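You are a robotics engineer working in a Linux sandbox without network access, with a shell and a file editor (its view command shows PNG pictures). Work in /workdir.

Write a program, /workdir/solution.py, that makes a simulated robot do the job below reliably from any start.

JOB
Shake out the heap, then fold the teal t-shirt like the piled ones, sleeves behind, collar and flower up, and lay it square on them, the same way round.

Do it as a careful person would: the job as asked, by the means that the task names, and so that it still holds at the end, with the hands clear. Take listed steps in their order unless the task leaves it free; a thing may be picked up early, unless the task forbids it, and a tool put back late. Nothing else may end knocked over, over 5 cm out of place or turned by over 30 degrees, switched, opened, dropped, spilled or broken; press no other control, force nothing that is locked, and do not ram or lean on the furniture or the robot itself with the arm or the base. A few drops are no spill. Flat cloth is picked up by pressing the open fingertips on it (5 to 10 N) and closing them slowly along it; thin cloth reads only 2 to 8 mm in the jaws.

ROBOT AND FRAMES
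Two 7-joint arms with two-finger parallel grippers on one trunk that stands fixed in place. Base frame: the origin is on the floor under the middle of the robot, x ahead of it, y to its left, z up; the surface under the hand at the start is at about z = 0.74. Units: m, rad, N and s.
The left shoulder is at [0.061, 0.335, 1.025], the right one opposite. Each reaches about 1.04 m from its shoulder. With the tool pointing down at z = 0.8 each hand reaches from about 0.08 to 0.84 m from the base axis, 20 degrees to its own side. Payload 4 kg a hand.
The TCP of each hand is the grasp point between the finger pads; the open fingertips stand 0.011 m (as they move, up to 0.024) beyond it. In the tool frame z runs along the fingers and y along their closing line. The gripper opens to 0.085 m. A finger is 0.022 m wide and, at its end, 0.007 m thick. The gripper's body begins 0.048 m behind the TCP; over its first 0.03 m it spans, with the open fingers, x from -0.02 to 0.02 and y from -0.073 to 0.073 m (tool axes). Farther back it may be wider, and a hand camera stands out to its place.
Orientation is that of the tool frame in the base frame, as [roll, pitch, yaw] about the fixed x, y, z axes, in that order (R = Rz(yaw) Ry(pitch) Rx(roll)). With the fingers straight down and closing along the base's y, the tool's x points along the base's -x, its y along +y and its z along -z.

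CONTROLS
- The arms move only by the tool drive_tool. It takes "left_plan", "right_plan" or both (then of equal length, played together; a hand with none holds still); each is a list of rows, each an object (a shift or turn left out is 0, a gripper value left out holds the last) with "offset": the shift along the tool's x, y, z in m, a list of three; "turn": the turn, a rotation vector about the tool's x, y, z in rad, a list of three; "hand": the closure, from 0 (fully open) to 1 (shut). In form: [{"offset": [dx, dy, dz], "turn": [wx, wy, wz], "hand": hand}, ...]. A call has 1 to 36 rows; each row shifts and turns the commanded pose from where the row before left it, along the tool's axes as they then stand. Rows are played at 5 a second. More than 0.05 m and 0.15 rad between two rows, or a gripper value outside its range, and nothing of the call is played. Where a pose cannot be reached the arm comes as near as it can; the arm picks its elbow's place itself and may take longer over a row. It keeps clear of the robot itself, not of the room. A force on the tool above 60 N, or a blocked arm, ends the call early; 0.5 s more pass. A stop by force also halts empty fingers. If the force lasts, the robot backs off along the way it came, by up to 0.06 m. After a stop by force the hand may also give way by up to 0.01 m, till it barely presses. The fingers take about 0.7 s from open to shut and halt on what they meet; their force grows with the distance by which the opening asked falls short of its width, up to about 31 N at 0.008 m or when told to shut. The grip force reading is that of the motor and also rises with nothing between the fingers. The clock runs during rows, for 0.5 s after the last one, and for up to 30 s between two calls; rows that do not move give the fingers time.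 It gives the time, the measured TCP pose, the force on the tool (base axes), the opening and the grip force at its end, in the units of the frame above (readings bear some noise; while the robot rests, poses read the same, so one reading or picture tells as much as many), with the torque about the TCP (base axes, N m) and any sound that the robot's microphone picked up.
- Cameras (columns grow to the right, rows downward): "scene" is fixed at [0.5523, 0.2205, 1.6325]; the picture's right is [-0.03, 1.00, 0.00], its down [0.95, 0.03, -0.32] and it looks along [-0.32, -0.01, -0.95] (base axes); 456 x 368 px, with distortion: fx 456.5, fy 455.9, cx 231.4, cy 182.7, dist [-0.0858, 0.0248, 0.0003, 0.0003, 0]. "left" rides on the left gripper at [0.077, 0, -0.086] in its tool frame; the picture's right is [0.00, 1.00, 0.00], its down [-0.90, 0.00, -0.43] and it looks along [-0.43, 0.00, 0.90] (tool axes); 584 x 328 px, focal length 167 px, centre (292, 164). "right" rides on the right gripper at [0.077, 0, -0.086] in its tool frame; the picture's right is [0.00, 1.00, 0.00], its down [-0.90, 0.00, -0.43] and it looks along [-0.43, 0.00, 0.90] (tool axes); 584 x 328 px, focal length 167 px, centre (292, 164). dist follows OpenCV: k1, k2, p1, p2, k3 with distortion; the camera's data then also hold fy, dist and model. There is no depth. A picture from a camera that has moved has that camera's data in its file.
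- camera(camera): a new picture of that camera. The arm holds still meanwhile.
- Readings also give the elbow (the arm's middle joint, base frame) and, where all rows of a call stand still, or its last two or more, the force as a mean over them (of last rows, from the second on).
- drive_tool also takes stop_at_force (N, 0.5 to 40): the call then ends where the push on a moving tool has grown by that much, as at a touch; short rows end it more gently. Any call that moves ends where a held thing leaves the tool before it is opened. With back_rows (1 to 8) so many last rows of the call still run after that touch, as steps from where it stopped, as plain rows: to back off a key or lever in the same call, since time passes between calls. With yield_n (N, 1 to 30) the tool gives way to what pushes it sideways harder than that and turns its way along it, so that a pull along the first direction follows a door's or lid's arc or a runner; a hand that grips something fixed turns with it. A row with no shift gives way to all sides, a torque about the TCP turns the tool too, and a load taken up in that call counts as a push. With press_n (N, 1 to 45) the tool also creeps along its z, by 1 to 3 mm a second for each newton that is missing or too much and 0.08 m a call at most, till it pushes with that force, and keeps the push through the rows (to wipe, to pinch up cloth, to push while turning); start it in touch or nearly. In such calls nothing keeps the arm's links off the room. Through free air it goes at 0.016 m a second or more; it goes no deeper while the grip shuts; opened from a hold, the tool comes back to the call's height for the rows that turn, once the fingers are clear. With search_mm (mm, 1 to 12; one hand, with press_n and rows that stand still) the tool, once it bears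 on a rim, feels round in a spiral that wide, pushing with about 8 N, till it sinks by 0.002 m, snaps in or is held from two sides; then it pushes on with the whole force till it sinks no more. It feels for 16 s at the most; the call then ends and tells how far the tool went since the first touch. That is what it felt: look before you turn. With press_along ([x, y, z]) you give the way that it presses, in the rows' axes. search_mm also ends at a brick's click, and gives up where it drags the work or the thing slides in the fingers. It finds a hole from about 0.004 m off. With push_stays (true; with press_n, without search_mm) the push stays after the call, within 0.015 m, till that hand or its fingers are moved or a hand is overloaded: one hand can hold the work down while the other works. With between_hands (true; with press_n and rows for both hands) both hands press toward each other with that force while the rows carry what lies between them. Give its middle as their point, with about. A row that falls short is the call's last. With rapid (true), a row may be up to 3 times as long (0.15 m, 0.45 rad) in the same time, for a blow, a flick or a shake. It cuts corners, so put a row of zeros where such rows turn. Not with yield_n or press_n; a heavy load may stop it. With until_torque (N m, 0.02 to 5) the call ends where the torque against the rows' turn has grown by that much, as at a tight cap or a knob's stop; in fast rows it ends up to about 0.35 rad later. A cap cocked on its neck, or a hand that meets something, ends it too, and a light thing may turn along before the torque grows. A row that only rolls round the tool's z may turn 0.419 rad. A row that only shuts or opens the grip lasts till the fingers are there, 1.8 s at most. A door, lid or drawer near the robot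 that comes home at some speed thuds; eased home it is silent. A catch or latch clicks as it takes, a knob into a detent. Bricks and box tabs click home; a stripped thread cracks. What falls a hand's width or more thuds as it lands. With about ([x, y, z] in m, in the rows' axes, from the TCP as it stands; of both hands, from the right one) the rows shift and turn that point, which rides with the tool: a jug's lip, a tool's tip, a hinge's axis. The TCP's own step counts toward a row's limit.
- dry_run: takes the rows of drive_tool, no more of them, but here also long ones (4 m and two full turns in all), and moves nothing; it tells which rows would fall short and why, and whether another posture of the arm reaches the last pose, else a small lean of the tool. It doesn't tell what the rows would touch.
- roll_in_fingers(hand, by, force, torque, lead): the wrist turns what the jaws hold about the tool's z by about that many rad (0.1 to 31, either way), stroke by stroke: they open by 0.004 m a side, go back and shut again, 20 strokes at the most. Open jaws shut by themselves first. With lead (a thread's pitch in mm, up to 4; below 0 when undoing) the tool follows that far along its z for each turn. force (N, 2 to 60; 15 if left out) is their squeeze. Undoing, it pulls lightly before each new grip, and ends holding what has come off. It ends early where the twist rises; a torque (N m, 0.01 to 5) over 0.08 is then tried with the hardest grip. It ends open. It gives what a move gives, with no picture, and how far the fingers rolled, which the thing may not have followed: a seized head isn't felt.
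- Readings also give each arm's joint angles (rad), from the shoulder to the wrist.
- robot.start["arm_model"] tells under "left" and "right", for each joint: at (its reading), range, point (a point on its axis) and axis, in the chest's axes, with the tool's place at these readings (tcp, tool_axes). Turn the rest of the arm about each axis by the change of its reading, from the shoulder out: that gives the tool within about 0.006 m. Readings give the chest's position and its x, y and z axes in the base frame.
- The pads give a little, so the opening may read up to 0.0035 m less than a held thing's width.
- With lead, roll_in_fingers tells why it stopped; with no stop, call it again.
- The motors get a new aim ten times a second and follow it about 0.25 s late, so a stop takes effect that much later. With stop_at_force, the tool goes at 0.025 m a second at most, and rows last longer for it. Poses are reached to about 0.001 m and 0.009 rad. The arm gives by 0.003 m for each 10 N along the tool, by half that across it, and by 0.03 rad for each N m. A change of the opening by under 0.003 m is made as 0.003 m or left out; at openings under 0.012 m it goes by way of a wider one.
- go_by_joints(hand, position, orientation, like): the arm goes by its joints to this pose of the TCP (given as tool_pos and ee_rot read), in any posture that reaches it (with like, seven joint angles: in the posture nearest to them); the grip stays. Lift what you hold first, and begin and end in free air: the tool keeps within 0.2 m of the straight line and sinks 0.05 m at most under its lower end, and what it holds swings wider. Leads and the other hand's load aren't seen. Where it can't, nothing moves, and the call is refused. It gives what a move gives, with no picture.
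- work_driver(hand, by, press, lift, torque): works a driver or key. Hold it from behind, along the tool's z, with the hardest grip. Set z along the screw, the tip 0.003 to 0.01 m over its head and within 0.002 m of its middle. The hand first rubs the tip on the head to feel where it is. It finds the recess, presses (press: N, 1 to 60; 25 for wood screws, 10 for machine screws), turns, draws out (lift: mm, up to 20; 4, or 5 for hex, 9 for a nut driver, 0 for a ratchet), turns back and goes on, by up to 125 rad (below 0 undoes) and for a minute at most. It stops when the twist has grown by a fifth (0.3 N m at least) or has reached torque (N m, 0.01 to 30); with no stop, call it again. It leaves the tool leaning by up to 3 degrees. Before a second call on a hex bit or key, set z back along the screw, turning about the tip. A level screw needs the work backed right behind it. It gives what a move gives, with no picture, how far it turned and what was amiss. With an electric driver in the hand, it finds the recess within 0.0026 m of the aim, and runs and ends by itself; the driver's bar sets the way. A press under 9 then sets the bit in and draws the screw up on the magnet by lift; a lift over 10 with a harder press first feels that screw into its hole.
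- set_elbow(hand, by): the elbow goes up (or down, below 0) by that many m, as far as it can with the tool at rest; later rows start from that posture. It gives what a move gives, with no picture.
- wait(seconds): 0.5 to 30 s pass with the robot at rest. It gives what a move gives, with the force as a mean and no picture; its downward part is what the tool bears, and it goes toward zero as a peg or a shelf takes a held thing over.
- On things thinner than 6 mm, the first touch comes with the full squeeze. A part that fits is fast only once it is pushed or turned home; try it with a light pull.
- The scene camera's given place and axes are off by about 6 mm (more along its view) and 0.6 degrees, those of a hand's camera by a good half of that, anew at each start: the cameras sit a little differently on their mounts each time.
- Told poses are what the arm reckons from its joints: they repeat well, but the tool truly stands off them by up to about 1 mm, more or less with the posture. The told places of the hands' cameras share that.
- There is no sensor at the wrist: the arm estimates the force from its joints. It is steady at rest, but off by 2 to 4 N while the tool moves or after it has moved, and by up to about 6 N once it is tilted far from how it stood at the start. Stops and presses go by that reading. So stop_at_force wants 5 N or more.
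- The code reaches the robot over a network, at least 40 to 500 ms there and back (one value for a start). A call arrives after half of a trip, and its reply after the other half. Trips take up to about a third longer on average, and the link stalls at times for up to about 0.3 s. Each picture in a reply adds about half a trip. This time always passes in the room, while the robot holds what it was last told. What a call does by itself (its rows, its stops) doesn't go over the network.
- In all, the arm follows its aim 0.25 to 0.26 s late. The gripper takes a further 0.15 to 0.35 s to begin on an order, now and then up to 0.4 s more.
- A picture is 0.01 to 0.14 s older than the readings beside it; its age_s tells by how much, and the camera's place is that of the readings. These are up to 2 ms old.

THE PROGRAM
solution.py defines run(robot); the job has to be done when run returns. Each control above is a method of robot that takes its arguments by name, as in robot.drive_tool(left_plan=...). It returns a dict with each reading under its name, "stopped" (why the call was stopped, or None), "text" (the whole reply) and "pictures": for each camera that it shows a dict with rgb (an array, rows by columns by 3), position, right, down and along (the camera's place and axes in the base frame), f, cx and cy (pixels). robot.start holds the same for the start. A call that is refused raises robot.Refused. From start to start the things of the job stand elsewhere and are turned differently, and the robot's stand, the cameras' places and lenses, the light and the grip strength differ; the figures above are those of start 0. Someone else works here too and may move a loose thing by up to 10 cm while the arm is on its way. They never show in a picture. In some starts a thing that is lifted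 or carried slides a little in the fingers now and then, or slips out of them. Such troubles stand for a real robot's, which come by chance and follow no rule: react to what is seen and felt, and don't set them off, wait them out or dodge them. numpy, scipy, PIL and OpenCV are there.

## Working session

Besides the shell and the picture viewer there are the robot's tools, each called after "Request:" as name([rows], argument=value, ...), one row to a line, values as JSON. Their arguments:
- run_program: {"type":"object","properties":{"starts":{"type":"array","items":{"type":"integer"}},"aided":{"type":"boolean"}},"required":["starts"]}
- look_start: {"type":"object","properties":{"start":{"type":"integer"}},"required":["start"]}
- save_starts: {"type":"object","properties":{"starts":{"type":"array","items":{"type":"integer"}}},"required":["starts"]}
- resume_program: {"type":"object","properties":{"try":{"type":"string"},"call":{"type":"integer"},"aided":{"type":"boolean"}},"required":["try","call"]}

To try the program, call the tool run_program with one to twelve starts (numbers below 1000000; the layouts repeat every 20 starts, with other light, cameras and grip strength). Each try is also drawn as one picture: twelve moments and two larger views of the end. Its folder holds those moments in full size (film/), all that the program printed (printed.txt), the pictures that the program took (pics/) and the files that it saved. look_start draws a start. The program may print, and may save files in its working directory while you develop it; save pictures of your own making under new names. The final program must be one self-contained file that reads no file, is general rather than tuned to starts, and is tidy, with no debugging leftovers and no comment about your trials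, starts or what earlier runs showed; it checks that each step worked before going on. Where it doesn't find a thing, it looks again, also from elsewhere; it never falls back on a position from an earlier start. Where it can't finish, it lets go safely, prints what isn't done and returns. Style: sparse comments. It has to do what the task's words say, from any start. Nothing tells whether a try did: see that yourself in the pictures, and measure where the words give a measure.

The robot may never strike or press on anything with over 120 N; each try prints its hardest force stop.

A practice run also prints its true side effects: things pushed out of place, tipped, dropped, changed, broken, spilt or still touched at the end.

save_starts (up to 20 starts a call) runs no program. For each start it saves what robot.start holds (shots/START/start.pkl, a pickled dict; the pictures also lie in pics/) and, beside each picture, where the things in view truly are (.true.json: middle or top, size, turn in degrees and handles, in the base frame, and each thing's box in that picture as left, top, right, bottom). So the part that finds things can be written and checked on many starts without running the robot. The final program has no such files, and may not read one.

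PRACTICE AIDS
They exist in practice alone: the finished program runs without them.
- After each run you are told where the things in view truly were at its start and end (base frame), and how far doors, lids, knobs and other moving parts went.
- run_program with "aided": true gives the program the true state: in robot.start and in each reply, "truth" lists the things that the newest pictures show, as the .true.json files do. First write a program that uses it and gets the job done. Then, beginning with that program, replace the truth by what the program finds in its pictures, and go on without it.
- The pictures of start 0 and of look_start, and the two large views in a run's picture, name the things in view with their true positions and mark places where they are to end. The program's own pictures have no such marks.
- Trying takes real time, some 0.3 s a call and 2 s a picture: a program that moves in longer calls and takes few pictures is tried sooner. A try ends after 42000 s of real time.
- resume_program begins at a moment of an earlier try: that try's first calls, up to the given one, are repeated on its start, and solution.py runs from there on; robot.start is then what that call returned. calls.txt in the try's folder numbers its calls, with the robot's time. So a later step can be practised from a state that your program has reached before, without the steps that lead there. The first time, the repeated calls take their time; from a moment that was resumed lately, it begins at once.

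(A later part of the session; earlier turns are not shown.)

Request:
run_program(starts=[200,201,203,207,214,216], aided=false)

```text
start 200: the program ran to its end; ended at 302 s after 131 calls; force stops 0; side effects: none; picture: runs/016_start200/film.png
truly, at the start (base frame, m): teal t-shirt middle [0.435, 0.339, 0.775], its own corners (two of the hem, then the upper outer ends) [[0.442, 0.383, 0.741], [0.462, 0.333, 0.742], [0.445, 0.223, 0.741], [0.377, 0.379, 0.741]], the middle of its top edge [0.434, 0.309, 0.797], 18% lying open; folded teal t-shirt middle [0.442, -0.136, 0.78], turned -109.0 degrees; folded teal t-shirt middle [0.436, -0.142, 0.759], turned -111.0 degrees; pile board middle [0.439, -0.14, 0.744], turned -110.0 degrees
truly, at the end (base frame, m): teal t-shirt middle [0.427, -0.129, 0.807], its own corners (two of the hem, then the upper outer ends) [[0.522, -0.121, 0.796], [0.505, -0.19, 0.801], [0.489, -0.157, 0.821], [0.472, -0.101, 0.809]], the middle of its top edge [0.535, -0.157, 0.792], 26% lying open; folded teal t-shirt middle [0.441, -0.136, 0.78], turned -109.0 degrees; folded teal t-shirt middle [0.436, -0.142, 0.759], turned -111.0 degrees; pile board middle [0.439, -0.14, 0.744], turned -110.0 degrees
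truly, parts that move: stock room door turns from 0 (shut) to 100 (open) degrees: 92 at the start, 92 to 92 on the way, 92 at the end

start 201: the program ran to its end; ended at 1192 s after 487 calls; force stops 0; side effects: none; picture: runs/016_start201/film.png
truly, at the start (base frame, m): teal t-shirt middle [0.435, 0.313, 0.775], its own corners (two of the hem, then the upper outer ends) [[0.428, 0.269, 0.741], [0.408, 0.319, 0.742], [0.426, 0.428, 0.741], [0.493, 0.273, 0.741]], the middle of its top edge [0.436, 0.342, 0.797], 18% lying open; folded teal t-shirt middle [0.42, -0.247, 0.78], turned -99.0 degrees; folded teal t-shirt middle [0.417, -0.26, 0.759], turned -102.0 degrees; pile board middle [0.418, -0.252, 0.744], turned -101.0 degrees
truly, at the end (base frame, m): teal t-shirt middle [0.402, -0.239, 0.806], its own corners (two of the hem, then the upper outer ends) [[0.498, -0.214, 0.795], [0.486, -0.299, 0.803], [0.446, -0.221, 0.808], [0.457, -0.26, 0.804]], the middle of its top edge [0.518, -0.245, 0.792], 27% lying open; folded teal t-shirt middle [0.42, -0.247, 0.78], turned -99.0 degrees; folded teal t-shirt middle [0.417, -0.26, 0.759], turned -102.0 degrees; pile board middle [0.418, -0.252, 0.744], turned -101.0 degrees
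truly, parts that move: stock room door turns from 0 (shut) to 100 (open) degrees: 92 at the start, 92 to 92 on the way, 92 at the end; stock room door lever turns from 0 (shut) to 40 (open) degrees: -0 at the start, -0 to -0 on the way, -0 at the end

start 203: the program ran to its end; ended at 239 s after 96 calls; force stops 0; side effects: none; picture: runs/016_start203/film.png
truly, at the start (base frame, m): teal t-shirt middle [0.438, 0.335, 0.772], its own corners (two of the hem, then the upper outer ends) [[0.359, 0.331, 0.741], [0.431, 0.34, 0.741], [0.487, 0.237, 0.741], [0.383, 0.412, 0.741]], the middle of its top edge [0.522, 0.313, 0.745], 20% lying open; folded teal t-shirt middle [0.42, -0.251, 0.78], turned -93.0 degrees; folded teal t-shirt middle [0.418, -0.263, 0.759], turned -96.0 degrees; pile board middle [0.418, -0.256, 0.744], turned -95.0 degrees
truly, at the end (base frame, m): teal t-shirt middle [0.41, -0.249, 0.805], its own corners (two of the hem, then the upper outer ends) [[0.51, -0.221, 0.796], [0.5, -0.316, 0.796], [0.438, -0.207, 0.807], [0.466, -0.249, 0.804]], the middle of its top edge [0.52, -0.267, 0.792], 25% lying open; folded teal t-shirt middle [0.42, -0.251, 0.78], turned -93.0 degrees; folded teal t-shirt middle [0.418, -0.263, 0.759], turned -96.0 degrees; pile board middle [0.418, -0.256, 0.744], turned -95.0 degrees
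truly, parts that move: stock room door turns from 0 (shut) to 100 (open) degrees: 92 at the start, 92 to 92 on the way, 92 at the end; stock room door lever turns from 0 (shut) to 40 (open) degrees: -0 at the start, -0 to -0 on the way, -0 at the end

start 207: the program ran to its end; ended at 277 s after 107 calls; force stops 0; side effects: none; picture: runs/016_start207/film.png
truly, at the start (base frame, m): teal t-shirt middle [0.432, 0.317, 0.772], its own corners (two of the hem, then the upper outer ends) [[0.511, 0.321, 0.741], [0.439, 0.312, 0.741], [0.383, 0.415, 0.741], [0.487, 0.24, 0.741]], the middle of its top edge [0.348, 0.339, 0.745], 20% lying open; folded teal t-shirt middle [0.422, -0.227, 0.78], turned -88.0 degrees; folded teal t-shirt middle [0.422, -0.235, 0.759], turned -91.0 degrees; pile board middle [0.421, -0.232, 0.744], turned -89.0 degrees
truly, at the end (base frame, m): teal t-shirt middle [0.411, -0.228, 0.804], its own corners (two of the hem, then the upper outer ends) [[0.511, -0.166, 0.798], [0.507, -0.314, 0.794], [0.437, -0.237, 0.813], [0.452, -0.231, 0.812]], the middle of its top edge [0.521, -0.222, 0.792], 28% lying open; folded teal t-shirt middle [0.422, -0.227, 0.78], turned -88.0 degrees; folded teal t-shirt middle [0.422, -0.235, 0.759], turned -91.0 degrees; pile board middle [0.421, -0.232, 0.744], turned -89.0 degrees
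truly, parts that move: stock room door turns from 0 (shut) to 100 (open) degrees: 92 at the start, 92 to 92 on the way, 92 at the end; stock room door lever turns from 0 (shut) to 40 (open) degrees: -0 at the start, -0 to -0 on the way, -0 at the end

start 214: the program ran to its end; ended at 290 s after 107 calls; force stops 0; side effects: none; picture: runs/016_start214/film.png
truly, at the start (base frame, m): teal t-shirt middle [0.432, 0.317, 0.772], its own corners (two of the hem, then the upper outer ends) [[0.511, 0.321, 0.741], [0.439, 0.312, 0.741], [0.383, 0.415, 0.741], [0.487, 0.24, 0.741]], the middle of its top edge [0.348, 0.339, 0.745], 20% lying open; folded teal t-shirt middle [0.399, -0.221, 0.78], turned -89.0 degrees; folded teal t-shirt middle [0.398, -0.229, 0.759], turned -91.0 degrees; pile board middle [0.398, -0.226, 0.744], turned -90.0 degrees
truly, at the end (base frame, m): teal t-shirt middle [0.4, -0.223, 0.805], its own corners (two of the hem, then the upper outer ends) [[0.5, -0.169, 0.796], [0.491, -0.286, 0.792], [0.425, -0.248, 0.798], [0.451, -0.226, 0.809]], the middle of its top edge [0.517, -0.218, 0.787], 27% lying open; folded teal t-shirt middle [0.399, -0.221, 0.78], turned -89.0 degrees; folded teal t-shirt middle [0.398, -0.229, 0.759], turned -91.0 degrees; pile board middle [0.398, -0.226, 0.744], turned -90.0 degrees
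truly, parts that move: stock room door turns from 0 (shut) to 100 (open) degrees: 92 at the start, 92 to 92 on the way, 92 at the end; stock room door lever turns from 0 (shut) to 40 (open) degrees: -0 at the start, -0 to -0 on the way, -0 at the end

start 216: the program ran to its end; ended at 438 s after 174 calls; force stops 0; side effects: none; picture: runs/016_start216/film.png
truly, at the start (base frame, m): teal t-shirt middle [0.438, 0.335, 0.772], its own corners (two of the hem, then the upper outer ends) [[0.359, 0.331, 0.741], [0.431, 0.34, 0.741], [0.487, 0.237, 0.741], [0.383, 0.412, 0.741]], the middle of its top edge [0.522, 0.313, 0.745], 20% lying open; folded teal t-shirt middle [0.43, -0.159, 0.78], turned -96.0 degrees; folded teal t-shirt middle [0.427, -0.173, 0.759], turned -99.0 degrees; pile board middle [0.428, -0.164, 0.744], turned -97.0 degrees
truly, at the end (base frame, m): teal t-shirt middle [0.424, -0.169, 0.806], its own corners (two of the hem, then the upper outer ends) [[0.525, -0.12, 0.796], [0.512, -0.218, 0.797], [0.462, -0.172, 0.802], [0.462, -0.125, 0.815]], the middle of its top edge [0.529, -0.181, 0.792], 25% lying open; folded teal t-shirt middle [0.43, -0.159, 0.78], turned -96.0 degrees; folded teal t-shirt middle [0.427, -0.173, 0.759], turned -99.0 degrees; pile board middle [0.428, -0.164, 0.744], turned -97.0 degrees
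truly, parts that move: stock room door turns from 0 (shut) to 100 (open) degrees: 92 at the start, 92 to 92 on the way, 92 at the end; stock room door lever turns from 0 (shut) to 40 (open) degrees: -0 at the start, -0 to -0 on the way, -0 at the end
```

```bash
cd /workdir; cp solution.py dev/old/final_016.py; ls runs/016_start200 runs/016_start200/pics | head -60; cat runs/016_*/printed.txt; cat dev/common.py | head -30; ls runs/016_start201/pics | wc -l
```

```text
runs/016_start200:
calls.txt
film
film.png
pics
printed.txt
solution.py

runs/016_start200/pics:
000_left.json
000_left.png
000_right.json
000_right.png
000_scene.json
000_scene.png
006_left.json
006_left.png
007_right.json
007_right.png
009_right.json
009_right.png
011_right.json
011_right.png
014_right.json
014_right.png
016_right.json
016_right.png
017_left.json
017_left.png
021_left.json
021_left.png
026_right.json
026_right.png
029_right.json
029_right.png
041_right.json
041_right.png
042_left.json
042_left.png
045_left.json
045_left.png
046_right.json
046_right.png
058_right.json
058_right.png
059_left.json
059_left.png
063_left.json
063_left.png
064_right.json
064_right.png
078_right.json
078_right.png
079_left.json
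079_left.png
081_left.json
081_left.png
082_right.json
082_right.png
093_right.json
import cv2, numpy as np, json, pickle
def project(pic, P):
    P=np.asarray(P,float); d=P-np.asarray(pic['position'])
    z=d@np.asarray(pic['along']); zz=np.maximum(z,1e-3)
    x=d@np.asarray(pic['right'])/zz; y=d@np.asarray(pic['down'])/zz
    ok=z>1e-3
    if pic.get('dist') is not None:
        k1,k2,p1,p2,k3=pic['dist']; r2=x*x+y*y
        ok&=r2<1.0
        g=1+k1*r2+k2*r2**2+k3*r2**3
        x,y=x*g+2*p1*x*y+p2*(r2+2*x*x), y*g+p1*(r2+2*y*y)+2*p2*x*y
    u=pic['f']*x+pic['cx']; v=pic.get('fy',pic['f'])*y+pic['cy']
    return np.where(ok,u,-1e4),np.where(ok,v,-1e4)
def ortho(pic,z=0.74,x0=0.1,x1=1.0,y0=-0.7,y1=0.8,res=0.002):
    X,Y=np.meshgrid(np.arange(x1,x0,-res),np.arange(y1,y0,-res),indexing='ij')
    u,v=project(pic,np.dstack([X,Y,np.full_like(X,z)]))
    return cv2.remap(pic['rgb'],u.astype('f4'),v.astype('f4'),cv2.INTER_CUBIC)
def grid(im,x0=0.1,x1=1.0,y0=-0.7,y1=0.8,res=0.002):
    im=im.copy()
    for x in np.arange(np.ceil(x0*10)/10,x1,0.1):
        r=int(round((x1-x)/res)); im[r:r+1,::4]=(255,0,0); cv2.putText(im,f'{x:.1f}',(0,r),0,0.4,(255,255,0))
    for y in np.arange(np.ceil(y0*10)/10,y1,0.1):
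        c=int(round((y1-y)/res)); im[::4,c:c+1]=(255,0,0); cv2.putText(im,f'{y:.1f}',(c,12),0,0.4,(255,255,0))
    return im
def load(path):
    p=json.load(open(path.replace('.png','.json'))); p['rgb']=cv2.imread(path)[:,:,::-1].copy(); return p
def save(path,im): cv2.imwrite(path,np.ascontiguousarray(im[:,:,::-1]))
308
```

```bash
cd /workdir; ls runs | tail -20; for s in 200 201 203 207 214 216; do echo == $s; ls runs/016_start$s; ls runs/016_start$s/pics | tail -4; cat runs/016_start$s/printed.txt | tail; done; cat dev/fin.py; cat dev/tfin2.py; cat dev/common.py
```

```text
013_start114
013_start119
014_start202
014_start204
014_start205
014_start206
014_start208
014_start209
015_start122
015_start130
015_start131
015_start132
015_start133
015_start135
016_start200
016_start201
016_start203
016_start207
016_start214
016_start216
== 200
calls.txt
film
film.png
pics
printed.txt
solution.py
150_right.json
150_right.png
159_right.json
159_right.png
== 201
calls.txt
film
film.png
pics
printed.txt
solution.py
532_right.json
532_right.png
540_right.json
540_right.png
== 203
calls.txt
film
film.png
pics
printed.txt
solution.py
109_right.json
109_right.png
118_right.json
118_right.png
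== 207
calls.txt
film
film.png
pics
printed.txt
solution.py
125_right.json
125_right.png
134_right.json
134_right.png
== 214
calls.txt
film
film.png
pics
printed.txt
solution.py
124_right.json
124_right.png
133_right.json
133_right.png
== 216
calls.txt
film
film.png
pics
printed.txt
solution.py
199_right.json
199_right.png
207_right.json
207_right.png
import sys,glob,re; sys.path.insert(0,'/workdir/dev')
from common import *
# fin.py out rundirs...: last right-camera view over the pile, in the pile's frame, with the true pile outline
ims=[]
for d in sys.argv[2:]:
    fs=sorted(glob.glob(d+'/c*_right.png'))
    for f in fs[::-1]:
        p=load(f)
        if 'check_pile' in p['tag']: break
    n=int(d.split('start')[1].strip('/'))%20
    tr={t['name']:t for t in (p.get('truth') or [])[::-1]}
    allp=[t for t in (p.get('truth') or []) if t['name'].startswith('folded')]
    if allp: pile=max(allp,key=lambda t:t['centre'][2]); c=np.array(pile['centre'][:2]); a=np.radians(pile['yaw']+90)
    else:
        m=re.findall(r'# pile \[(.*), (.*)\] (\S+)',open(d+'/log.txt').read())[-1]; c=np.array([float(m[0]),float(m[1])]); a=np.radians(float(m[2]))
    res=0.0008; S,T=np.meshgrid(np.arange(0.18,-0.18,-res),np.arange(0.15,-0.15,-res),indexing='ij'); u=np.array([np.cos(a),np.sin(a)]); v=np.array([-u[1],u[0]])
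    P=c+S[...,None]*u+T[...,None]*v; U,V=project(p,np.dstack([P,np.full_like(S,0.808)]))
    im=cv2.remap(p['rgb'],U.astype('f4'),V.astype('f4'),cv2.INTER_CUBIC); im=np.clip(im*(135/np.percentile(im[150:300,130:250,1],40)),0,255).astype('u1')
    px=lambda s,t:(int((0.15-t)/res),int((0.18-s)/res))
    cv2.rectangle(im,px(0.1145,0.0945),px(-0.1145,-0.0945),(255,255,0),1); cv2.rectangle(im,px(0.1395,0.1195),px(-0.1395,-0.1195),(255,0,0),1)
    t=tr.get('teal t-shirt')
    if t:
        for k,q in zip('HHSSN',t['own_corners']+[t['neck']]):
            q=px((np.array(q[:2])-c)@u,(np.array(q[:2])-c)@v); cv2.circle(im,q,3,(255,0,0),-1); cv2.putText(im,k,(q[0]+3,q[1]),0,0.5,(255,0,0))
        cv2.putText(im,f"top {t['top_z']} open {t['lies_open']}",(4,im.shape[0]-6),0,0.5,(255,255,255),1)
    cv2.putText(im,d.split('/')[-1]+' '+f[-14:-4],(4,14),0,0.5,(255,255,255),1); ims.append(im)
cols=min(4,len(ims)) if len(ims)!=6 else 3
while len(ims)%cols: ims.append(ims[0]*0)
save(sys.argv[1],np.vstack([np.hstack(ims[i:i+cols]) for i in range(0,len(ims),cols)]))
import sys,glob,re,json; sys.path.insert(0,'/workdir/dev')
import numpy as np, cv2
from common import load
ns={}; exec(open('/workdir/dev/main.py').read(),ns); ns['log']=lambda *a:None
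globals().update({k:v for k,v in ns.items() if not k.startswith('__')})
ims=[]
for d in sys.argv[1:]:
    fs=sorted(glob.glob(d+'/c*_right.png')); mat=mat_colour(load(fs[0]))
    h=float(re.findall(r'# pile \[.*\] \S+ \S+ \S+ (\S+)',open(d+'/log.txt').read())[0])
    for f in fs:
        p=load(f)
        if 'measure_pile' in p['tag']: pile=Pile(*flowered(to_map(p,teal(p,mat),h))[0],h)
        if 'check_pile' in p['tag']:
            fl=flowered(to_map(p,teal(p,mat),h+0.022))
            if not fl: print(d,'none'); continue
            pa,fl=fl[0]; s,t=pile.local(pa.xy); b=Body(pa,[pile.angle])
            st=np.arange(-0.08,0.081,0.01)
            m1=[(side*t).max()-np.median([(side*t)[np.abs(s-x)<0.005].max() for x in st]) for side in (1,-1)]
            m2=[(side*t).max()-np.percentile([(side*t)[np.abs(s-x)<0.005].max() for x in st],30) for side in (1,-1)]
            m3=[(side*t).max()-np.percentile(side*t,97) for side in (1,-1)]
            print(d[5:],'s',np.round([s.min(),s.max()],3),'t',np.round([t.min(),t.max()],3),'m1',np.round(m1,3),'m2',np.round(m2,3),'m3',np.round(m3,3),'fill',round(len(s)*CELL**2/np.ptp(s)/np.ptp(t),3))
            res=0.001; S,T=np.meshgrid(np.arange(0.15,-0.15,-res),np.arange(0.135,-0.135,-res),indexing='ij')
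            P=pile.origin+S[...,None]*pile.along+T[...,None]*pile.across; U,V=project(p,np.dstack([P,np.full_like(S,TABLE+h+0.022)]))
            im=cv2.remap(p['rgb'],U,V,cv2.INTER_CUBIC); im=np.clip(im*(135/np.percentile(im[100:200,90:180,1],40)),0,255).astype('u1')
            cv2.putText(im,d[5:]+f' {max(m1):.3f}',(4,14),0,0.5,(255,255,255),1); ims.append(im)
while len(ims)%6: ims.append(ims[0]*0)
cv2.imwrite('/tmp/a.png',np.vstack([np.hstack(ims[i:i+6]) for i in range(0,len(ims),6)])[...,::-1])
import cv2, numpy as np, json, pickle
def project(pic, P):
    P=np.asarray(P,float); d=P-np.asarray(pic['position'])
    z=d@np.asarray(pic['along']); zz=np.maximum(z,1e-3)
    x=d@np.asarray(pic['right'])/zz; y=d@np.asarray(pic['down'])/zz
    ok=z>1e-3
    if pic.get('dist') is not None:
        k1,k2,p1,p2,k3=pic['dist']; r2=x*x+y*y
        ok&=r2<1.0
        g=1+k1*r2+k2*r2**2+k3*r2**3
        x,y=x*g+2*p1*x*y+p2*(r2+2*x*x), y*g+p1*(r2+2*y*y)+2*p2*x*y
    u=pic['f']*x+pic['cx']; v=pic.get('fy',pic['f'])*y+pic['cy']
    return np.where(ok,u,-1e4),np.where(ok,v,-1e4)
def ortho(pic,z=0.74,x0=0.1,x1=1.0,y0=-0.7,y1=0.8,res=0.002):
    X,Y=np.meshgrid(np.arange(x1,x0,-res),np.arange(y1,y0,-res),indexing='ij')
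    u,v=project(pic,np.dstack([X,Y,np.full_like(X,z)]))
    return cv2.remap(pic['rgb'],u.astype('f4'),v.astype('f4'),cv2.INTER_CUBIC)
def grid(im,x0=0.1,x1=1.0,y0=-0.7,y1=0.8,res=0.002):
    im=im.copy()
    for x in np.arange(np.ceil(x0*10)/10,x1,0.1):
        r=int(round((x1-x)/res)); im[r:r+1,::4]=(255,0,0); cv2.putText(im,f'{x:.1f}',(0,r),0,0.4,(255,255,0))
    for y in np.arange(np.ceil(y0*10)/10,y1,0.1):
        c=int(round((y1-y)/res)); im[::4,c:c+1]=(255,0,0); cv2.putText(im,f'{y:.1f}',(c,12),0,0.4,(255,255,0))
    return im
def load(path):
    p=json.load(open(path.replace('.png','.json'))); p['rgb']=cv2.imread(path)[:,:,::-1].copy(); return p
def save(path,im): cv2.imwrite(path,np.ascontiguousarray(im[:,:,::-1]))
```

```bash
cd /workdir; wc solution.py; cat solution.py | head -700
```

```text
  977  5309 45149 solution.py
"""Shakes out a heaped t-shirt, folds it like the piled ones and lays it on the pile.

The shirt is hung from one tip, then from pairs of corners, until its hem shows. By the hem it is
laid face down; sides and hem are folded onto its back, and it is turned over onto the pile.
"""
from collections import namedtuple

import cv2
import numpy as np
from scipy import ndimage
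from scipy.spatial.transform import Rotation as Rot

TABLE = 0.74
HANDS = ("left", "right")
SIDE = {"left": 1, "right": -1}
SHOULDER = {hand: np.array([0.06, 0.333 * side, 1.025]) for hand, side in SIDE.items()}
UPPER_ARM, FOREARM, WRIST = 0.421, 0.314, 0.31
NEAREST, REACH = 0.25, 0.712
FINGERTIP = 0.0243  # beyond the TCP, with the jaws shut
FULL_OPENING = 0.0852
LEFT_LIMIT = 0.53  # keeps the hands off the wall
BODY_WIDTH, BODY_LENGTH = 0.32, 0.43
FLOWER_FOOT = 0.238  # from the hem
CELL = 0.002
MAP_CORNER = np.array([1.0, 0.68])
MAP_SHAPE = (400, 620)

Pose = namedtuple("Pose", "p facing lean")
Grip = namedtuple("Grip", "xy facing lean")

REST = {"left": Pose(np.array([0.465, 0.29, 1.165]), 0.0, np.array([-0.1, 0.0])),
        "right": Pose(np.array([0.43, -0.08, 1.04]), -0.05, np.array([-0.05, -0.05]))}
POSTURE = {"left": [0.15, 0.15, 0.05, 1.35, 0.0, 1.55], "right": [0.6, 0.35, 0.0, 1.5, 0.0, 1.15]}


class Setback(Exception):
    """A step did not work; the shirt has to be looked at anew."""


# Geometry

def norm(v):
    return float(np.linalg.norm(v))


def unit(v):
    return np.asarray(v, float) / max(norm(v), 1e-9)


def heading(v):
    return float(np.arctan2(v[1], v[0]))


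def toward(angle):
    return np.array([np.cos(angle), np.sin(angle)])


def wrap(angle, period=2 * np.pi):
    return (angle + period / 2) % period - period / 2


def above(xy, height):
    return np.array([xy[0], xy[1], TABLE + height])


class Frame:
    """Axes on the table: the first runs along `angle`, the second to its left."""

    def __init__(self, origin, angle):
        self.origin, self.angle = np.asarray(origin, float), angle
        self.along, self.across = toward(angle), toward(angle + np.pi / 2)

    def local(self, xy):
        return (xy - self.origin) @ self.along, (xy - self.origin) @ self.across

    def world(self, s, t):
        return self.origin + s * self.along + t * self.across


# Pictures

MAP_XY = (MAP_CORNER - CELL * np.moveaxis(np.indices(MAP_SHAPE), 0, -1)).astype(np.float32)


def to_cell(xy):
    return tuple(np.round((MAP_CORNER - xy) / CELL).astype(int))


def disc(radius):
    size = 2 * int(radius / CELL) + 1
    return cv2.getStructuringElement(cv2.MORPH_ELLIPSE, (size, size))


def project(pic, points):
    d = np.asarray(points, np.float32) - np.asarray(pic["position"], np.float32)
    x, y, z = (d @ np.asarray(pic[k], np.float32) for k in ("right", "down", "along"))
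    ahead = z > 1e-3
    x, y = x / np.maximum(z, 1e-3), y / np.maximum(z, 1e-3)
    if pic.get("dist") is not None:
        k1, k2, p1, p2, k3 = (float(k) for k in pic["dist"])
        r2 = np.minimum(x * x + y * y, 1.0)
        gain = 1 + r2 * (k1 + r2 * (k2 + r2 * k3))
        x, y = (x * gain + 2 * p1 * x * y + p2 * (r2 + 2 * x * x),
                y * gain + 2 * p2 * x * y + p1 * (r2 + 2 * y * y))
    u, v = pic["f"] * x + pic["cx"], pic.get("fy", pic["f"]) * y + pic["cy"]
    return np.where(ahead, u, -1e4).astype(np.float32), np.where(ahead, v, -1e4).astype(np.float32)


def to_map(pic, mask, height):
    """A mask of the picture as seen from straight above, if it lies at this height."""
    u, v = project(pic, np.dstack([MAP_XY, np.full(MAP_SHAPE, TABLE + height, np.float32)]))
    return cv2.remap(mask.astype(np.float32), u, v, cv2.INTER_LINEAR) > 0.5


def chroma(pic):
    light = np.log(cv2.GaussianBlur(pic["rgb"].astype(np.float32), (0, 0), 1.0) + 4)
    return light[..., 2] - light[..., 1], light[..., 1] - light[..., 0]


def mat_colour(pic):
    """The green mat is the colour reference of each camera."""
    blue, green = chroma(pic)
    mat = (green > 0.22) & (pic["rgb"][..., 1] > 50)
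    return float(np.percentile(blue[mat], 35)), float(np.median(green[mat]))


def teal(pic, mat):
    blue, green = chroma(pic)
    mask = ((blue - mat[0] > 0.09) & (green - mat[1] > -0.13)).astype(np.uint8)
    return cv2.morphologyEx(mask, cv2.MORPH_OPEN, np.ones((3, 3), np.uint8))


def white(pic, mat):
    blue, green = chroma(pic)
    mask = ((blue - mat[0] > 0.0) & (green - mat[1] < -0.22)).astype(np.uint8)
    return cv2.morphologyEx(mask, cv2.MORPH_OPEN, np.ones((2, 2), np.uint8), anchor=(0, 0))


def blobs(mask, least_area):
    mask = cv2.morphologyEx(mask.astype(np.uint8), cv2.MORPH_CLOSE, np.ones((3, 3), np.uint8))
    count, labels, stats, _ = cv2.connectedComponentsWithStats(mask)
    areas = stats[:, cv2.CC_STAT_AREA] * CELL ** 2
    return [labels == i for i in sorted(range(1, count), key=lambda i: -areas[i]) if areas[i] >= least_area]


class Patch:
    """A piece of teal cloth on the map."""

    def __init__(self, teal_cells, white_cells=None):
        self.teal, self.white = teal_cells, white_cells
        self.mask = ndimage.binary_fill_holes(teal_cells)
        self.xy = MAP_XY[self.mask].astype(float)
        self.middle = self.xy.mean(0)

    def inward(self, tip):
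        return unit(self.xy[np.linalg.norm(self.xy - tip, axis=1) < 0.05].mean(0) - tip)

    def extreme(self, score):
        return self.xy[score > score.max() - 0.003].mean(0)

    def tips(self):
        """What stands out of the bulk, the farthest first."""
        core = cv2.morphologyEx(self.mask.astype(np.uint8), cv2.MORPH_OPEN, disc(0.05))
        out = cv2.distanceTransform(1 - core, cv2.DIST_L2, 5)[self.mask] * CELL
        if not core.any():
            out = np.linalg.norm(self.xy - self.middle, axis=1)
        found = []
        while len(found) < 4 and out.max() >= 0:
            found.append(self.xy[out.argmax()])
            out[np.linalg.norm(self.xy - found[-1], axis=1) < 0.07] = -1
        return found


def flowered(cells):
    """Flat, squarish teal things with a whole flower on them, each with the flower's place."""
    found = []
    for blob in blobs(cells, 0.012):
        patch = Patch(blob)
        holes = blobs(patch.mask & ~patch.teal, 0.004)
        size = cv2.minAreaRect(patch.xy.astype(np.float32))[1]
        if holes and 0.82 * size[0] * size[1] < len(patch.xy) * CELL ** 2 < 0.085:
            found.append((patch, MAP_XY[holes[0]].mean(0).astype(float)))
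    return found


class Body(Frame):
    """Cloth with a square end, such as the hem; the first axis runs from that end up its middle."""

    def __init__(self, patch, angles):
        xy, area, depth = patch.xy[::3], 3 * CELL ** 2, 0.16

        def fit(angle):
            s, t = Frame((0, 0), angle).local(xy)
            hem = np.partition(s, 150)[150] - 150 * area / BODY_WIDTH
            zone = s < hem + depth
            low, high = np.percentile(t[zone], [5, 95])
            low, high = low - (high - low) / 18, high + (high - low) / 18
            inside = (zone & (s > hem) & (t > low) & (t < high)).sum()
            return inside / (zone.sum() + depth * (high - low) / area - inside), angle, hem, low, high

        coarse = max(fit(angle) for angle in angles)[1]
        self.match, angle, hem, low, high = max(fit(coarse + d) for d in np.radians(np.arange(-3, 3.1, 0.5)))
        self.patch, self.width = patch, high - low
        self.set_axes(Frame((0, 0), angle).world(hem, (low + high) / 2), angle)
        if self.length > 0.15:
            last = min(0.22, self.length - 0.05) if self.width > 0.22 else self.length - 0.07
            slope, offset = (self.side_line(1, last) + self.side_line(-1, last)) / 2
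            self.set_axes(self.world(0, offset), angle + slope)

    def set_axes(self, origin, angle):
        super().__init__(origin, angle)
        self.s, self.t = self.local(self.patch.xy)
        self.length = np.max(self.s, initial=0.0, where=np.abs(self.t) < 0.08)

    def side_at(self, s, side):
        return side * np.max(side * self.t, initial=0.0, where=np.abs(self.s - s) < 0.008)

    def side_line(self, side, last):
        stations = np.arange(0.04, last, 0.01)
        return np.polyfit(stations, [self.side_at(s, side) for s in stations], 1)

    def widths(self, last):
        return np.array([self.side_at(s, 1) - self.side_at(s, -1) for s in np.arange(0.03, last, 0.01)])

    def hem_at(self, t):
        return np.min(self.s, initial=0.1, where=np.abs(self.t - t) < 0.008)

    def corner(self, side):
        return self.patch.extreme(np.where(self.s < 0.12, side * self.t - self.s, -1.0))

    def shows_hem(self):
        return self.match > 0.945 and 0.9 < self.width / BODY_WIDTH < 1.07

    def face_up(self, collar_on_top=False):
        """With the collar end flapped back on top, petals on that fold are those of a face-down shirt."""
        s, t = self.local(MAP_XY[self.patch.white])
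        petals = s[(np.abs(t) < 0.07) & (s > 0.17) & (s < self.length + 0.004)]
        if not collar_on_top or self.length > 0.38:
            return len(petals) > 100
        if (petals > self.length - 0.02).sum() < 8:
            return self.length < 0.34 or len(petals) > 8
        return self.length > 0.31 and petals.min() < FLOWER_FOOT + 0.015


class Pile(Frame):
    """The top shirt of the pile; its first axis points to the collar."""

    def __init__(self, patch, flower, height):
        body = Body(patch, heading(patch.middle - flower) + np.radians(np.arange(-36, 37, 3)))
        s, t = body.s, body.t
        super().__init__(body.world((s.min() + s.max()) / 2, (t.min() + t.max()) / 2), body.angle)
        self.length, self.width, self.height, self.flower = np.ptp(s) + 0.006, np.ptp(t) + 0.003, height, flower

    def corners(self, margin=0.0):
        return np.array([self.world(i * (self.length / 2 + margin), j * (self.width / 2 + margin))
                         for i in (-1, 1) for j in (-1, 1)])

    def near(self, xy, margin):
        s, t = self.local(xy)
        return abs(s) < self.length / 2 + margin and abs(t) < self.width / 2 + margin

    def blank(self, pic, mask):
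        u, v = project(pic, [above(xy, z) for xy in self.corners(0.019) for z in (0.0, self.height)])
        if u.min() > -5e3:
            cv2.fillConvexPoly(mask, cv2.convexHull(np.c_[u, v].astype(np.int32)), 0)
        return mask


# Arms

def lean_turn(lean):
    return Rot.from_rotvec([-lean[1], lean[0], 0.0])


def tool_axes(pose):
    """Fingers down, camera on the side `facing`, the wrist leaning by the vector `lean`."""
    return (lean_turn(pose.lean) * Rot.from_euler("z", pose.facing)).as_matrix() @ np.diag([1.0, -1.0, -1.0])


def azimuth(hand, xy):
    return heading(np.asarray(xy)[:2] - SHOULDER[hand][:2])


def tool_up(lean):
    return np.append(np.sin(norm(lean)) * unit(lean), np.cos(norm(lean)))


def stance(hand, p, lean):
    """The wrist's distance from the shoulder, and how far the tool bends down from the forearm."""
    way = p + WRIST * tool_up(lean) - SHOULDER[hand]
    span = norm(way)
    cosine = (FOREARM ** 2 + span ** 2 - UPPER_ARM ** 2) / (2 * FOREARM * span)
    slope = np.arcsin(way[2] / span) - np.arccos(np.clip(cosine, -1, 1))
    return span, slope + np.pi / 2 + np.dot(lean, unit(way[:2]))


def too_far(hand, p, lean, reach=REACH, most_bend=1.95):
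    span, bend = stance(hand, p, lean)
    return span > reach or bend > most_bend


def too_near(hand, p, lean):
    span, bend = stance(hand, p, lean)
    return span < NEAREST or bend < 0.12


def by_wall(p, lean):
    """Whether the wrist comes near the wall or, higher up, its peg rail."""
    wrist = p + WRIST * tool_up(lean)
    return wrist[1] > 0.45 + 1.2 * max(0.0, 1.17 - wrist[2])


def reachable(hand, pose, *limits):
    """The pose, leaning as little more as the arm needs to get there."""
    lean, nudge = np.asarray(pose.lean, float), 0.02 * toward(azimuth(hand, pose.p))
    while too_far(hand, pose.p, lean, *limits) and norm(lean - nudge) < 1.6:
        lean = lean - nudge
    while too_near(hand, pose.p, lean) and norm(lean + nudge) < 1.6:
        lean = lean + nudge
    while by_wall(pose.p, lean) and lean[1] > -0.8:
        lean = lean - (0.0, 0.01)
    return pose._replace(lean=lean)


def easy_lean(hand, p):
    return reachable(hand, Pose(p, 0.0, np.zeros(2)), 0.69 if p[2] > TABLE + 0.15 else REACH, 1.8).lean


def easy_facing(hand, xy, angle):
    """Of the two equal ways to set the jaws, the one nearer the middle of the wrist's range."""
    return azimuth(hand, xy) + wrap(angle - azimuth(hand, xy), np.pi)


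def plan_grip(hand, xy, facing, lean=(0.0, 0.0)):
    """The grip nearest the wished one that the arm reaches with both fingertips on the table."""
    if xy[1] > LEFT_LIMIT + 0.03:
        raise Setback("the cloth lies too near the wall")
    wished = float(np.dot(lean, toward(facing)))
    options = [(abs(tilt - wished) + abs(swing), facing + swing, tilt)
               for swing in np.arange(-15, 16) * 0.1 for tilt in wished + np.arange(-16, 17) * 0.05]
    for _, angle, tilt in sorted(options):
        if not any(test(hand, above(xy, FINGERTIP), tilt * toward(angle)) for test in (too_far, too_near)):
            return Grip(np.asarray(xy, float), angle, tilt * toward(angle))
    raise Setback(f"the {hand} hand cannot reach the cloth")


def line_angle(left, right):
    """Heading from the right hand to the left, which never points to the right."""
    return np.pi / 2 + wrap(heading(left - right) - np.pi / 2)


def between(start, end, part, paired):
    if part == 0:
        return start
    poses = {hand: Pose(*(a + (b - a) * part for a, b in zip(start[hand], end[hand]))) for hand in start}
    if paired and len(poses) == 2:
        ends = [(line_angle(at["left"].p, at["right"].p), norm((at["left"].p - at["right"].p)[:2]))
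                for at in (start, end)]
        angle, span = (a + (b - a) * part for a, b in zip(*ends))
        middle = (poses["left"].p + poses["right"].p)[:2] / 2
        for hand, side in SIDE.items():
            poses[hand].p[:2] = middle + side * span / 2 * toward(angle)
    return {hand: reachable(hand, pose) for hand, pose in poses.items()}


class Arms:
    def __init__(self, robot):
        self.robot, self.state, self.pose = robot, robot.start, {}
        for hand in HANDS:
            self.read_pose(hand)

    def read_pose(self, hand):
        p = np.array(self.state[hand + "_tool_pos"], float)
        axes = Rot.from_euler("xyz", self.state[hand + "_ee_rot"]).as_matrix()
        lean = unit(-axes[:2, 2]) * np.arccos(np.clip(-axes[2, 2], -1, 1))
        near = azimuth(hand, p) - SIDE[hand] * self.state[hand + "_joint angles"][6]
        if hand in self.pose:
            near = self.pose[hand].facing
        self.pose[hand] = Pose(p, near + wrap(heading(lean_turn(lean).inv().apply(axes[:, 0])) - near), lean)

    def holds(self, hand):
        return 0.0012 < self.state[hand + "_gripper_width"] < 0.03

    def call(self, control, **arguments):
< truncated lines 386-402 >
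...lf, rows, **options):
        """rows: for each row, hand -> (pose, opening or None). True if all of them were played."""
        for first in range(0, len(rows), 36):
            plans, rapid = {}, False
            for row in rows[first:first + 36]:
                for hand, (pose, opening) in row.items():
                    axes = tool_axes(self.pose[hand])
                    offset = axes.T @ (pose.p - self.pose[hand].p)
                    turn = Rot.from_matrix(axes.T @ tool_axes(pose)).as_rotvec()
                    entry = {"offset": offset.tolist(), "turn": turn.tolist()}
                    if opening is not None:
                        entry["hand"] = float(np.clip(1 - opening / FULL_OPENING, 0, 1))
                    plans.setdefault(hand + "_plan", []).append(entry)
                    rapid = rapid or norm(offset) > 0.0499 or norm(turn) > 0.1499
                    self.pose[hand] = pose
            done = self.call("drive_tool", **plans, **options, **({"rapid": True} if rapid else {}))
            for hand in rows[0]:
                if not done or "press_n" in options or norm(self.state[hand + "_tool_pos"] - self.pose[hand].p) > 0.015:
                    self.read_pose(hand)
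            if not done:
                return False
        return True

    def move(self, *legs, turn=0.24, paired=False, **options):
        """Each leg maps hands to a dict of p, facing, lean, opening, step (metres a row) and rows (at least).

        Paired hands swing round their common middle, so their distance changes evenly.
        """
        now = {hand: self.pose[hand] for hand in HANDS if any(hand in leg for leg in legs)}
        rows = []
        for leg in legs:
            goal = dict(now)
            for hand, way in leg.items():
                p = np.asarray(way.get("p", now[hand].p), float)
                lean = way.get("lean", easy_lean(hand, p) if "p" in way else now[hand].lean)
                goal[hand] = reachable(hand, Pose(p, way.get("facing", now[hand].facing), lean))
            step = min(way.get("step", 0.07) for way in leg.values())
            for count in range(max(way.get("rows", 1) for way in leg.values()), 200):
                path = [between(now, goal, k / count, paired) for k in range(count + 1)]
                if all(norm(b[hand].p - a[hand].p) <= step + 1e-6 and
                       np.hypot(b[hand].facing - a[hand].facing, norm(b[hand].lean - a[hand].lean)) <= turn
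                       for a, b in zip(path, path[1:]) for hand in now):
                    break
            rows += [{hand: (pose, leg.get(hand, {}).get("opening")) for hand, pose in poses.items()}
                     for poses in path[1:]]
            now = goal
        return self.play(rows, **options)

    def line(self):
        """Middle, heading from the right hand to the left, and distance of the two hands."""
        left, right = self.pose["left"].p, self.pose["right"].p
        return (left + right)[:2] / 2, line_angle(left, right), norm(left - right)


class Hold:
    """Both hands on a level line, each keeping its facing relative to that line."""

    def __init__(self, arms, spread=None):
        _, self.angle, self.span = arms.line()
        self.twist = {hand: np.pi * round((arms.pose[hand].facing - self.angle) / np.pi) for hand in HANDS}
        self.spread = spread

    def at(self, xy, height, angle=None, **more):
        self.angle = self.angle if angle is None else angle
        leg = {}
        for hand, side in SIDE.items():
            out = side * toward(self.angle)
            leg[hand] = dict(p=above(xy + out * self.span / 2, height), facing=self.angle + self.twist[hand], **more)
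            if self.spread is not None:
                leg[hand]["lean"] = self.spread * out
        return leg


def line_grips(spots, end_spots, end_angle, spread=0.0):
    """Grips that close across the line between the hands and keep the wrists in range until the end."""
    angle = line_angle(spots["left"], spots["right"])
    grips = {}
    for hand, side in SIDE.items():
        roll = max(angle - azimuth(hand, spots[hand]), end_angle - azimuth(hand, end_spots[hand]))
        twist = -np.pi if roll > 2.8 else 0.0
        grips[hand] = plan_grip(hand, spots[hand], angle + twist, side * spread * toward(angle))
    return grips


# The job

JAWS, WIDE_JAWS = 0.046, 0.056
INSET = 0.016
LAYER = 0.002
# Height and share of the opening, row by row: the fingertips reach farther as they close.
CLOSING = [(-0.004, 1.0), (-0.004, 0.5), (-0.0026, 0.5), (-0.0026, 0.0), (0.001, 0.0)]
# A fold takes up cloth, so the hands stop this much short of the mirror image.
SHORT_FIRST, SHORT_SECOND, SHORT_HEM = {"left": 0.032, "right": 0.022}, {"left": 0.018, "right": 0.018}, 0.033
LAST_RESTART, PATIENCE = 850.0, 1300.0


class Job:
    def __init__(self, robot):
        self.robot, self.arms = robot, Arms(robot)
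        self.mat, self.pile, self.patch = {}, None, None
        self.held_edge, self.shakes, self.over_pile = None, 0, False
        self.looked_again, self.flaw = False, None

    def expect(self, good, trouble):
        """With no time left to begin anew, a flaw is only noted."""
        self.flaw = None if good else trouble
        if not good and self.arms.state["time_s"] < LAST_RESTART:
            raise Setback(trouble)

    # Looking

    def look(self, camera):
        pic = self.robot.camera(camera=camera)["pictures"][camera]
        if camera not in self.mat:
            self.mat[camera] = mat_colour(pic)
        return pic, teal(pic, self.mat[camera])

    def get_ready(self):
        arms = self.arms
        for hand in ("right", "left"):
            if abs(arms.pose[hand].facing - azimuth(hand, arms.pose[hand].p)) > 2.0:
                arms.go_by_joints(hand, REST[hand])
        self.rest()
        for hand in HANDS:
            self.look(hand)

    def rest(self):
        """Takes both hands up and away, and keeps the elbows from wandering toward the wall."""
        arms = self.arms
        rise = {hand: dict(p=np.append(pose.p[:2], max(pose.p[2], TABLE + 0.14)), lean=pose.lean)
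                for hand, pose in arms.pose.items()}
        home = {hand: dict(p=REST[hand].p, lean=REST[hand].lean, opening=FULL_OPENING,
                           facing=np.clip(REST[hand].facing, pose.facing - 0.7, pose.facing + 0.7))
                for hand, pose in arms.pose.items()}
        arms.move(rise, home, paired=True)
        for hand, slack in (("left", 0.4), ("right", 0.8)):
            pose, shoulder = arms.pose[hand], arms.state[hand + "_joint angles"][0]
            if (abs(shoulder - POSTURE[hand][0]) > slack or abs(pose.facing - REST[hand].facing) > 0.05
                    or norm(pose.p - REST[hand].p) > 0.02):
                arms.go_by_joints(hand, REST[hand])

    def flower_near(self, xy, height):
        pic, mask = self.look("right")
        found = flowered(to_map(pic, mask, height))
        return (pic, *min(found, key=lambda f: norm(f[1] - xy))) if found else None

    def look_over(self, xy, height):
        self.arms.move({"right": dict(p=above(xy - (0.07, 0.0), 0.30), facing=0.0, lean=(-0.3, 0.0))})
        return self.flower_near(xy, height)

    def find_pile(self):
        """The pile's height comes from two views of its flower, its outline from straight above."""
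        height = 0.05
        for y in (-0.08, -0.35, 0.1):
            first = self.look_over(np.array([0.44, y]), height)
            if first is None:
                continue
            second = self.look_over(first[2] + (0.0, -0.2 if y > first[2][1] else 0.2), height)
            if second is None:
                continue
            slopes = [(flower - np.array(pic["position"])[:2]) / (pic["position"][2] - TABLE - height)
                      for pic, _, flower in (first, second)]
            gap = slopes[0] - slopes[1]
            measured = height + float((first[2] - second[2]) @ gap / (gap @ gap))
            if 0.01 < measured < 0.12 and self.measure_pile(second[1].middle, measured):
                return
        raise Setback("the pile was not found")

    def measure_pile(self, xy, height):
        top = self.look_over(xy, height)
        if top is not None:
            self.pile = Pile(top[1], top[2], height)
        return top is not None

    def survey(self, height=0.006):
        """Finds the shirt from the resting hands; a pile that has been moved is measured again first."""
        self.rest()
        seen = self.flower_near(self.pile.flower, self.pile.height)
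        if seen and not self.over_pile and 0.025 < norm(seen[2] - self.pile.flower) < 0.15:
            self.measure_pile(seen[1].middle, self.pile.height)
            self.rest()
        for camera in HANDS:
            pic, mask = self.look(camera)
            found = blobs(to_map(pic, self.pile.blank(pic, mask), height), 0.008)
            if found:
                self.patch = Patch(found[0], to_map(pic, white(pic, self.mat[camera]), height))
                return self.patch
        raise Setback("the shirt was not found")

    def drift(self, hand, xy, height):
        """How far the cloth round xy lies from where it was seen before, by a look from close by."""
        pic, mask = self.look(hand)
        now = ndimage.binary_fill_holes(to_map(pic, self.pile.blank(pic, mask), height))
        (i, j), half, most = to_cell(xy), 20, 6
        before, now = (np.pad(m, half + most).astype(np.float32) for m in (self.patch.mask, now))
        window = before[i + most:i + most + 2 * half + 1, j + most:j + most + 2 * half + 1]
        size = 2 * (half + most) + 1
        misfit = cv2.matchTemplate(now[i:i + size, j:j + size], window, cv2.TM_SQDIFF) / window.size
        shifts = np.moveaxis(np.indices(misfit.shape), 0, -1) - most
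        best = np.unravel_index((misfit + 0.0006 * (shifts ** 2).sum(2)).argmin(), misfit.shape)
        if misfit[best] > 0.2 and not self.looked_again:
            self.looked_again = True
            raise Setback("the shirt has moved")
        return -CELL * shifts[best]

    # Handling

    def press_shut(self, hands, jaws):
        self.arms.play([{hand: (self.arms.pose[hand], opening) for hand in hands}
                        for opening in (None, None, None, None, 0.6 * jaws, 0.0)], press_n=7)

    def pinch(self, grips, jaws=JAWS, layers=1):
        """Presses the open fingertips on the cloth and closes them along it."""
        arms = self.arms

        def over(height, **more):
            return {hand: dict(p=above(xy, height + 0.011 * np.sin(norm(lean))) + FINGERTIP * tool_up(lean),
                               facing=facing, lean=lean, **more) for hand, (xy, facing, lean) in todo.items()}

        for hand, grip in grips.items():
            if norm(arms.pose[hand].p - REST[hand].p) < 0.02 and grip.facing < REST[hand].facing - 0.7:
                arms.go_by_joints(hand, REST[hand]._replace(facing=grip.facing))
        todo = grips
        arms.move(over(0.11, opening=jaws), paired=True)
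        grips = todo = {hand: grip._replace(xy=grip.xy + self.drift(hand, grip.xy, 0.003 + 0.003 * layers))
                        for hand, grip in grips.items()}
        self.looked_again = False
        on_board = any(self.pile.near(grip.xy, 0.08) for grip in grips.values())
        thick = LAYER * (layers - 1)
        for feel in (on_board, True, True):
            if feel:
                if any(arms.state[hand + "_gripper_width"] < jaws - 0.005 for hand in todo):
                    arms.move(over(0.02 + thick), over(0.02 + thick, opening=jaws + 0.012))
                arms.move(over(thick, step=0.02), stop_at_force=6)
                self.press_shut(todo, jaws)
            else:
                arms.move(over(0.012 + thick, step=0.04),
                          *(over(height + thick, opening=part * jaws) for height, part in CLOSING))
            todo = {hand: grip for hand, grip in todo.items() if not arms.holds(hand)}
            if not todo:
                return grips
        raise Setback("the cloth could not be pinched")

    def carry(self, *legs, hands=HANDS, **options):
        done = self.arms.move(*legs, **{"paired": hands == HANDS, **options})
        if not all(self.arms.holds(hand) for hand in hands):
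            raise Setback("the cloth slipped out")
        if not done and "stop_at_force" not in options:
            raise Setback("a move was stopped")

    def let_go(self, opening=0.036):
        """Opens the jaws a little and backs out along the fingers."""
        arms = self.arms

        def back(distance, **more):
            return {hand: dict(p=pose.p - distance * tool_axes(pose)[:, 2], lean=pose.lean, **more)
                    for hand, pose in arms.pose.items()}

        arms.move(back(0.0, opening=opening), back(0.06, step=0.03))

    def put_down(self):
        """Draws out on the mat whatever still hangs in a hand, and opens both."""
        arms = self.arms
        self.held_edge = None
        holding = [hand for hand in HANDS if arms.holds(hand)]
        if holding and (self.over_pile or arms.pose[holding[0]].p[2] > TABLE + 0.1):
            hand = holding[0]
            spots = {"left": {"left": (0.64, 0.30), "right": (0.44, -0.02)},
                     "right": {"left": (0.44, 0.45), "right": (0.62, 0.20)}}[hand]
            rise = {h: dict(p=np.append(pose.p[:2], max(pose.p[2], TABLE + 0.3)), opening=None if h == hand else 0.06)
                    for h, pose in arms.pose.items()}
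            arms.move(rise, {h: dict(p=above(xy, 0.46)) for h, xy in spots.items()}, paired=True)
            self.held_edge = Frame(np.subtract(spots[hand], (0.26, 0.0)), 0.0)
            arms.move({hand: dict(p=above(spots[hand], 0.3))}, {hand: dict(p=above(self.held_edge.origin, 0.07))})
        self.let_go(FULL_OPENING)

    def fetch(self, xy, height):
        """The right hand brings the shirt back to the mat from the pile or from beside it."""
        grip = plan_grip("right", xy, azimuth("right", xy))
        self.arms.move({"right": dict(p=above(xy, 0.18), facing=grip.facing, lean=grip.lean, opening=WIDE_JAWS)})
        self.arms.move({"right": dict(p=above(xy, height + FINGERTIP), lean=grip.lean, step=0.02)}, stop_at_force=6)
        self.press_shut(["right"], WIDE_JAWS)
        self.carry({"right": dict(p=above(xy, 0.35))}, hands=["right"])
        self.put_down()

    def stretch(self, hold, xy, height):
        slack = hold.span
        hold.span = min(slack + 0.3, 0.60)
        self.carry(hold.at(xy, height, step=0.005), turn=0.1, stop_at_force=5)
        hold.span = max(self.arms.line()[2] - 0.018, slack - 0.01)

    def tip_grip(self, hand, tip):
        inward = self.patch.inward(tip)
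        return plan_grip(hand, tip + 0.022 * inward, easy_facing(hand, tip, heading(inward)))

    # Unfolding

    def free_side(self):
        """The y from which on the table is clear of the pile and its board."""
        return max(self.pile.corners()[:, 1].max() + 0.105, 0.02)
```

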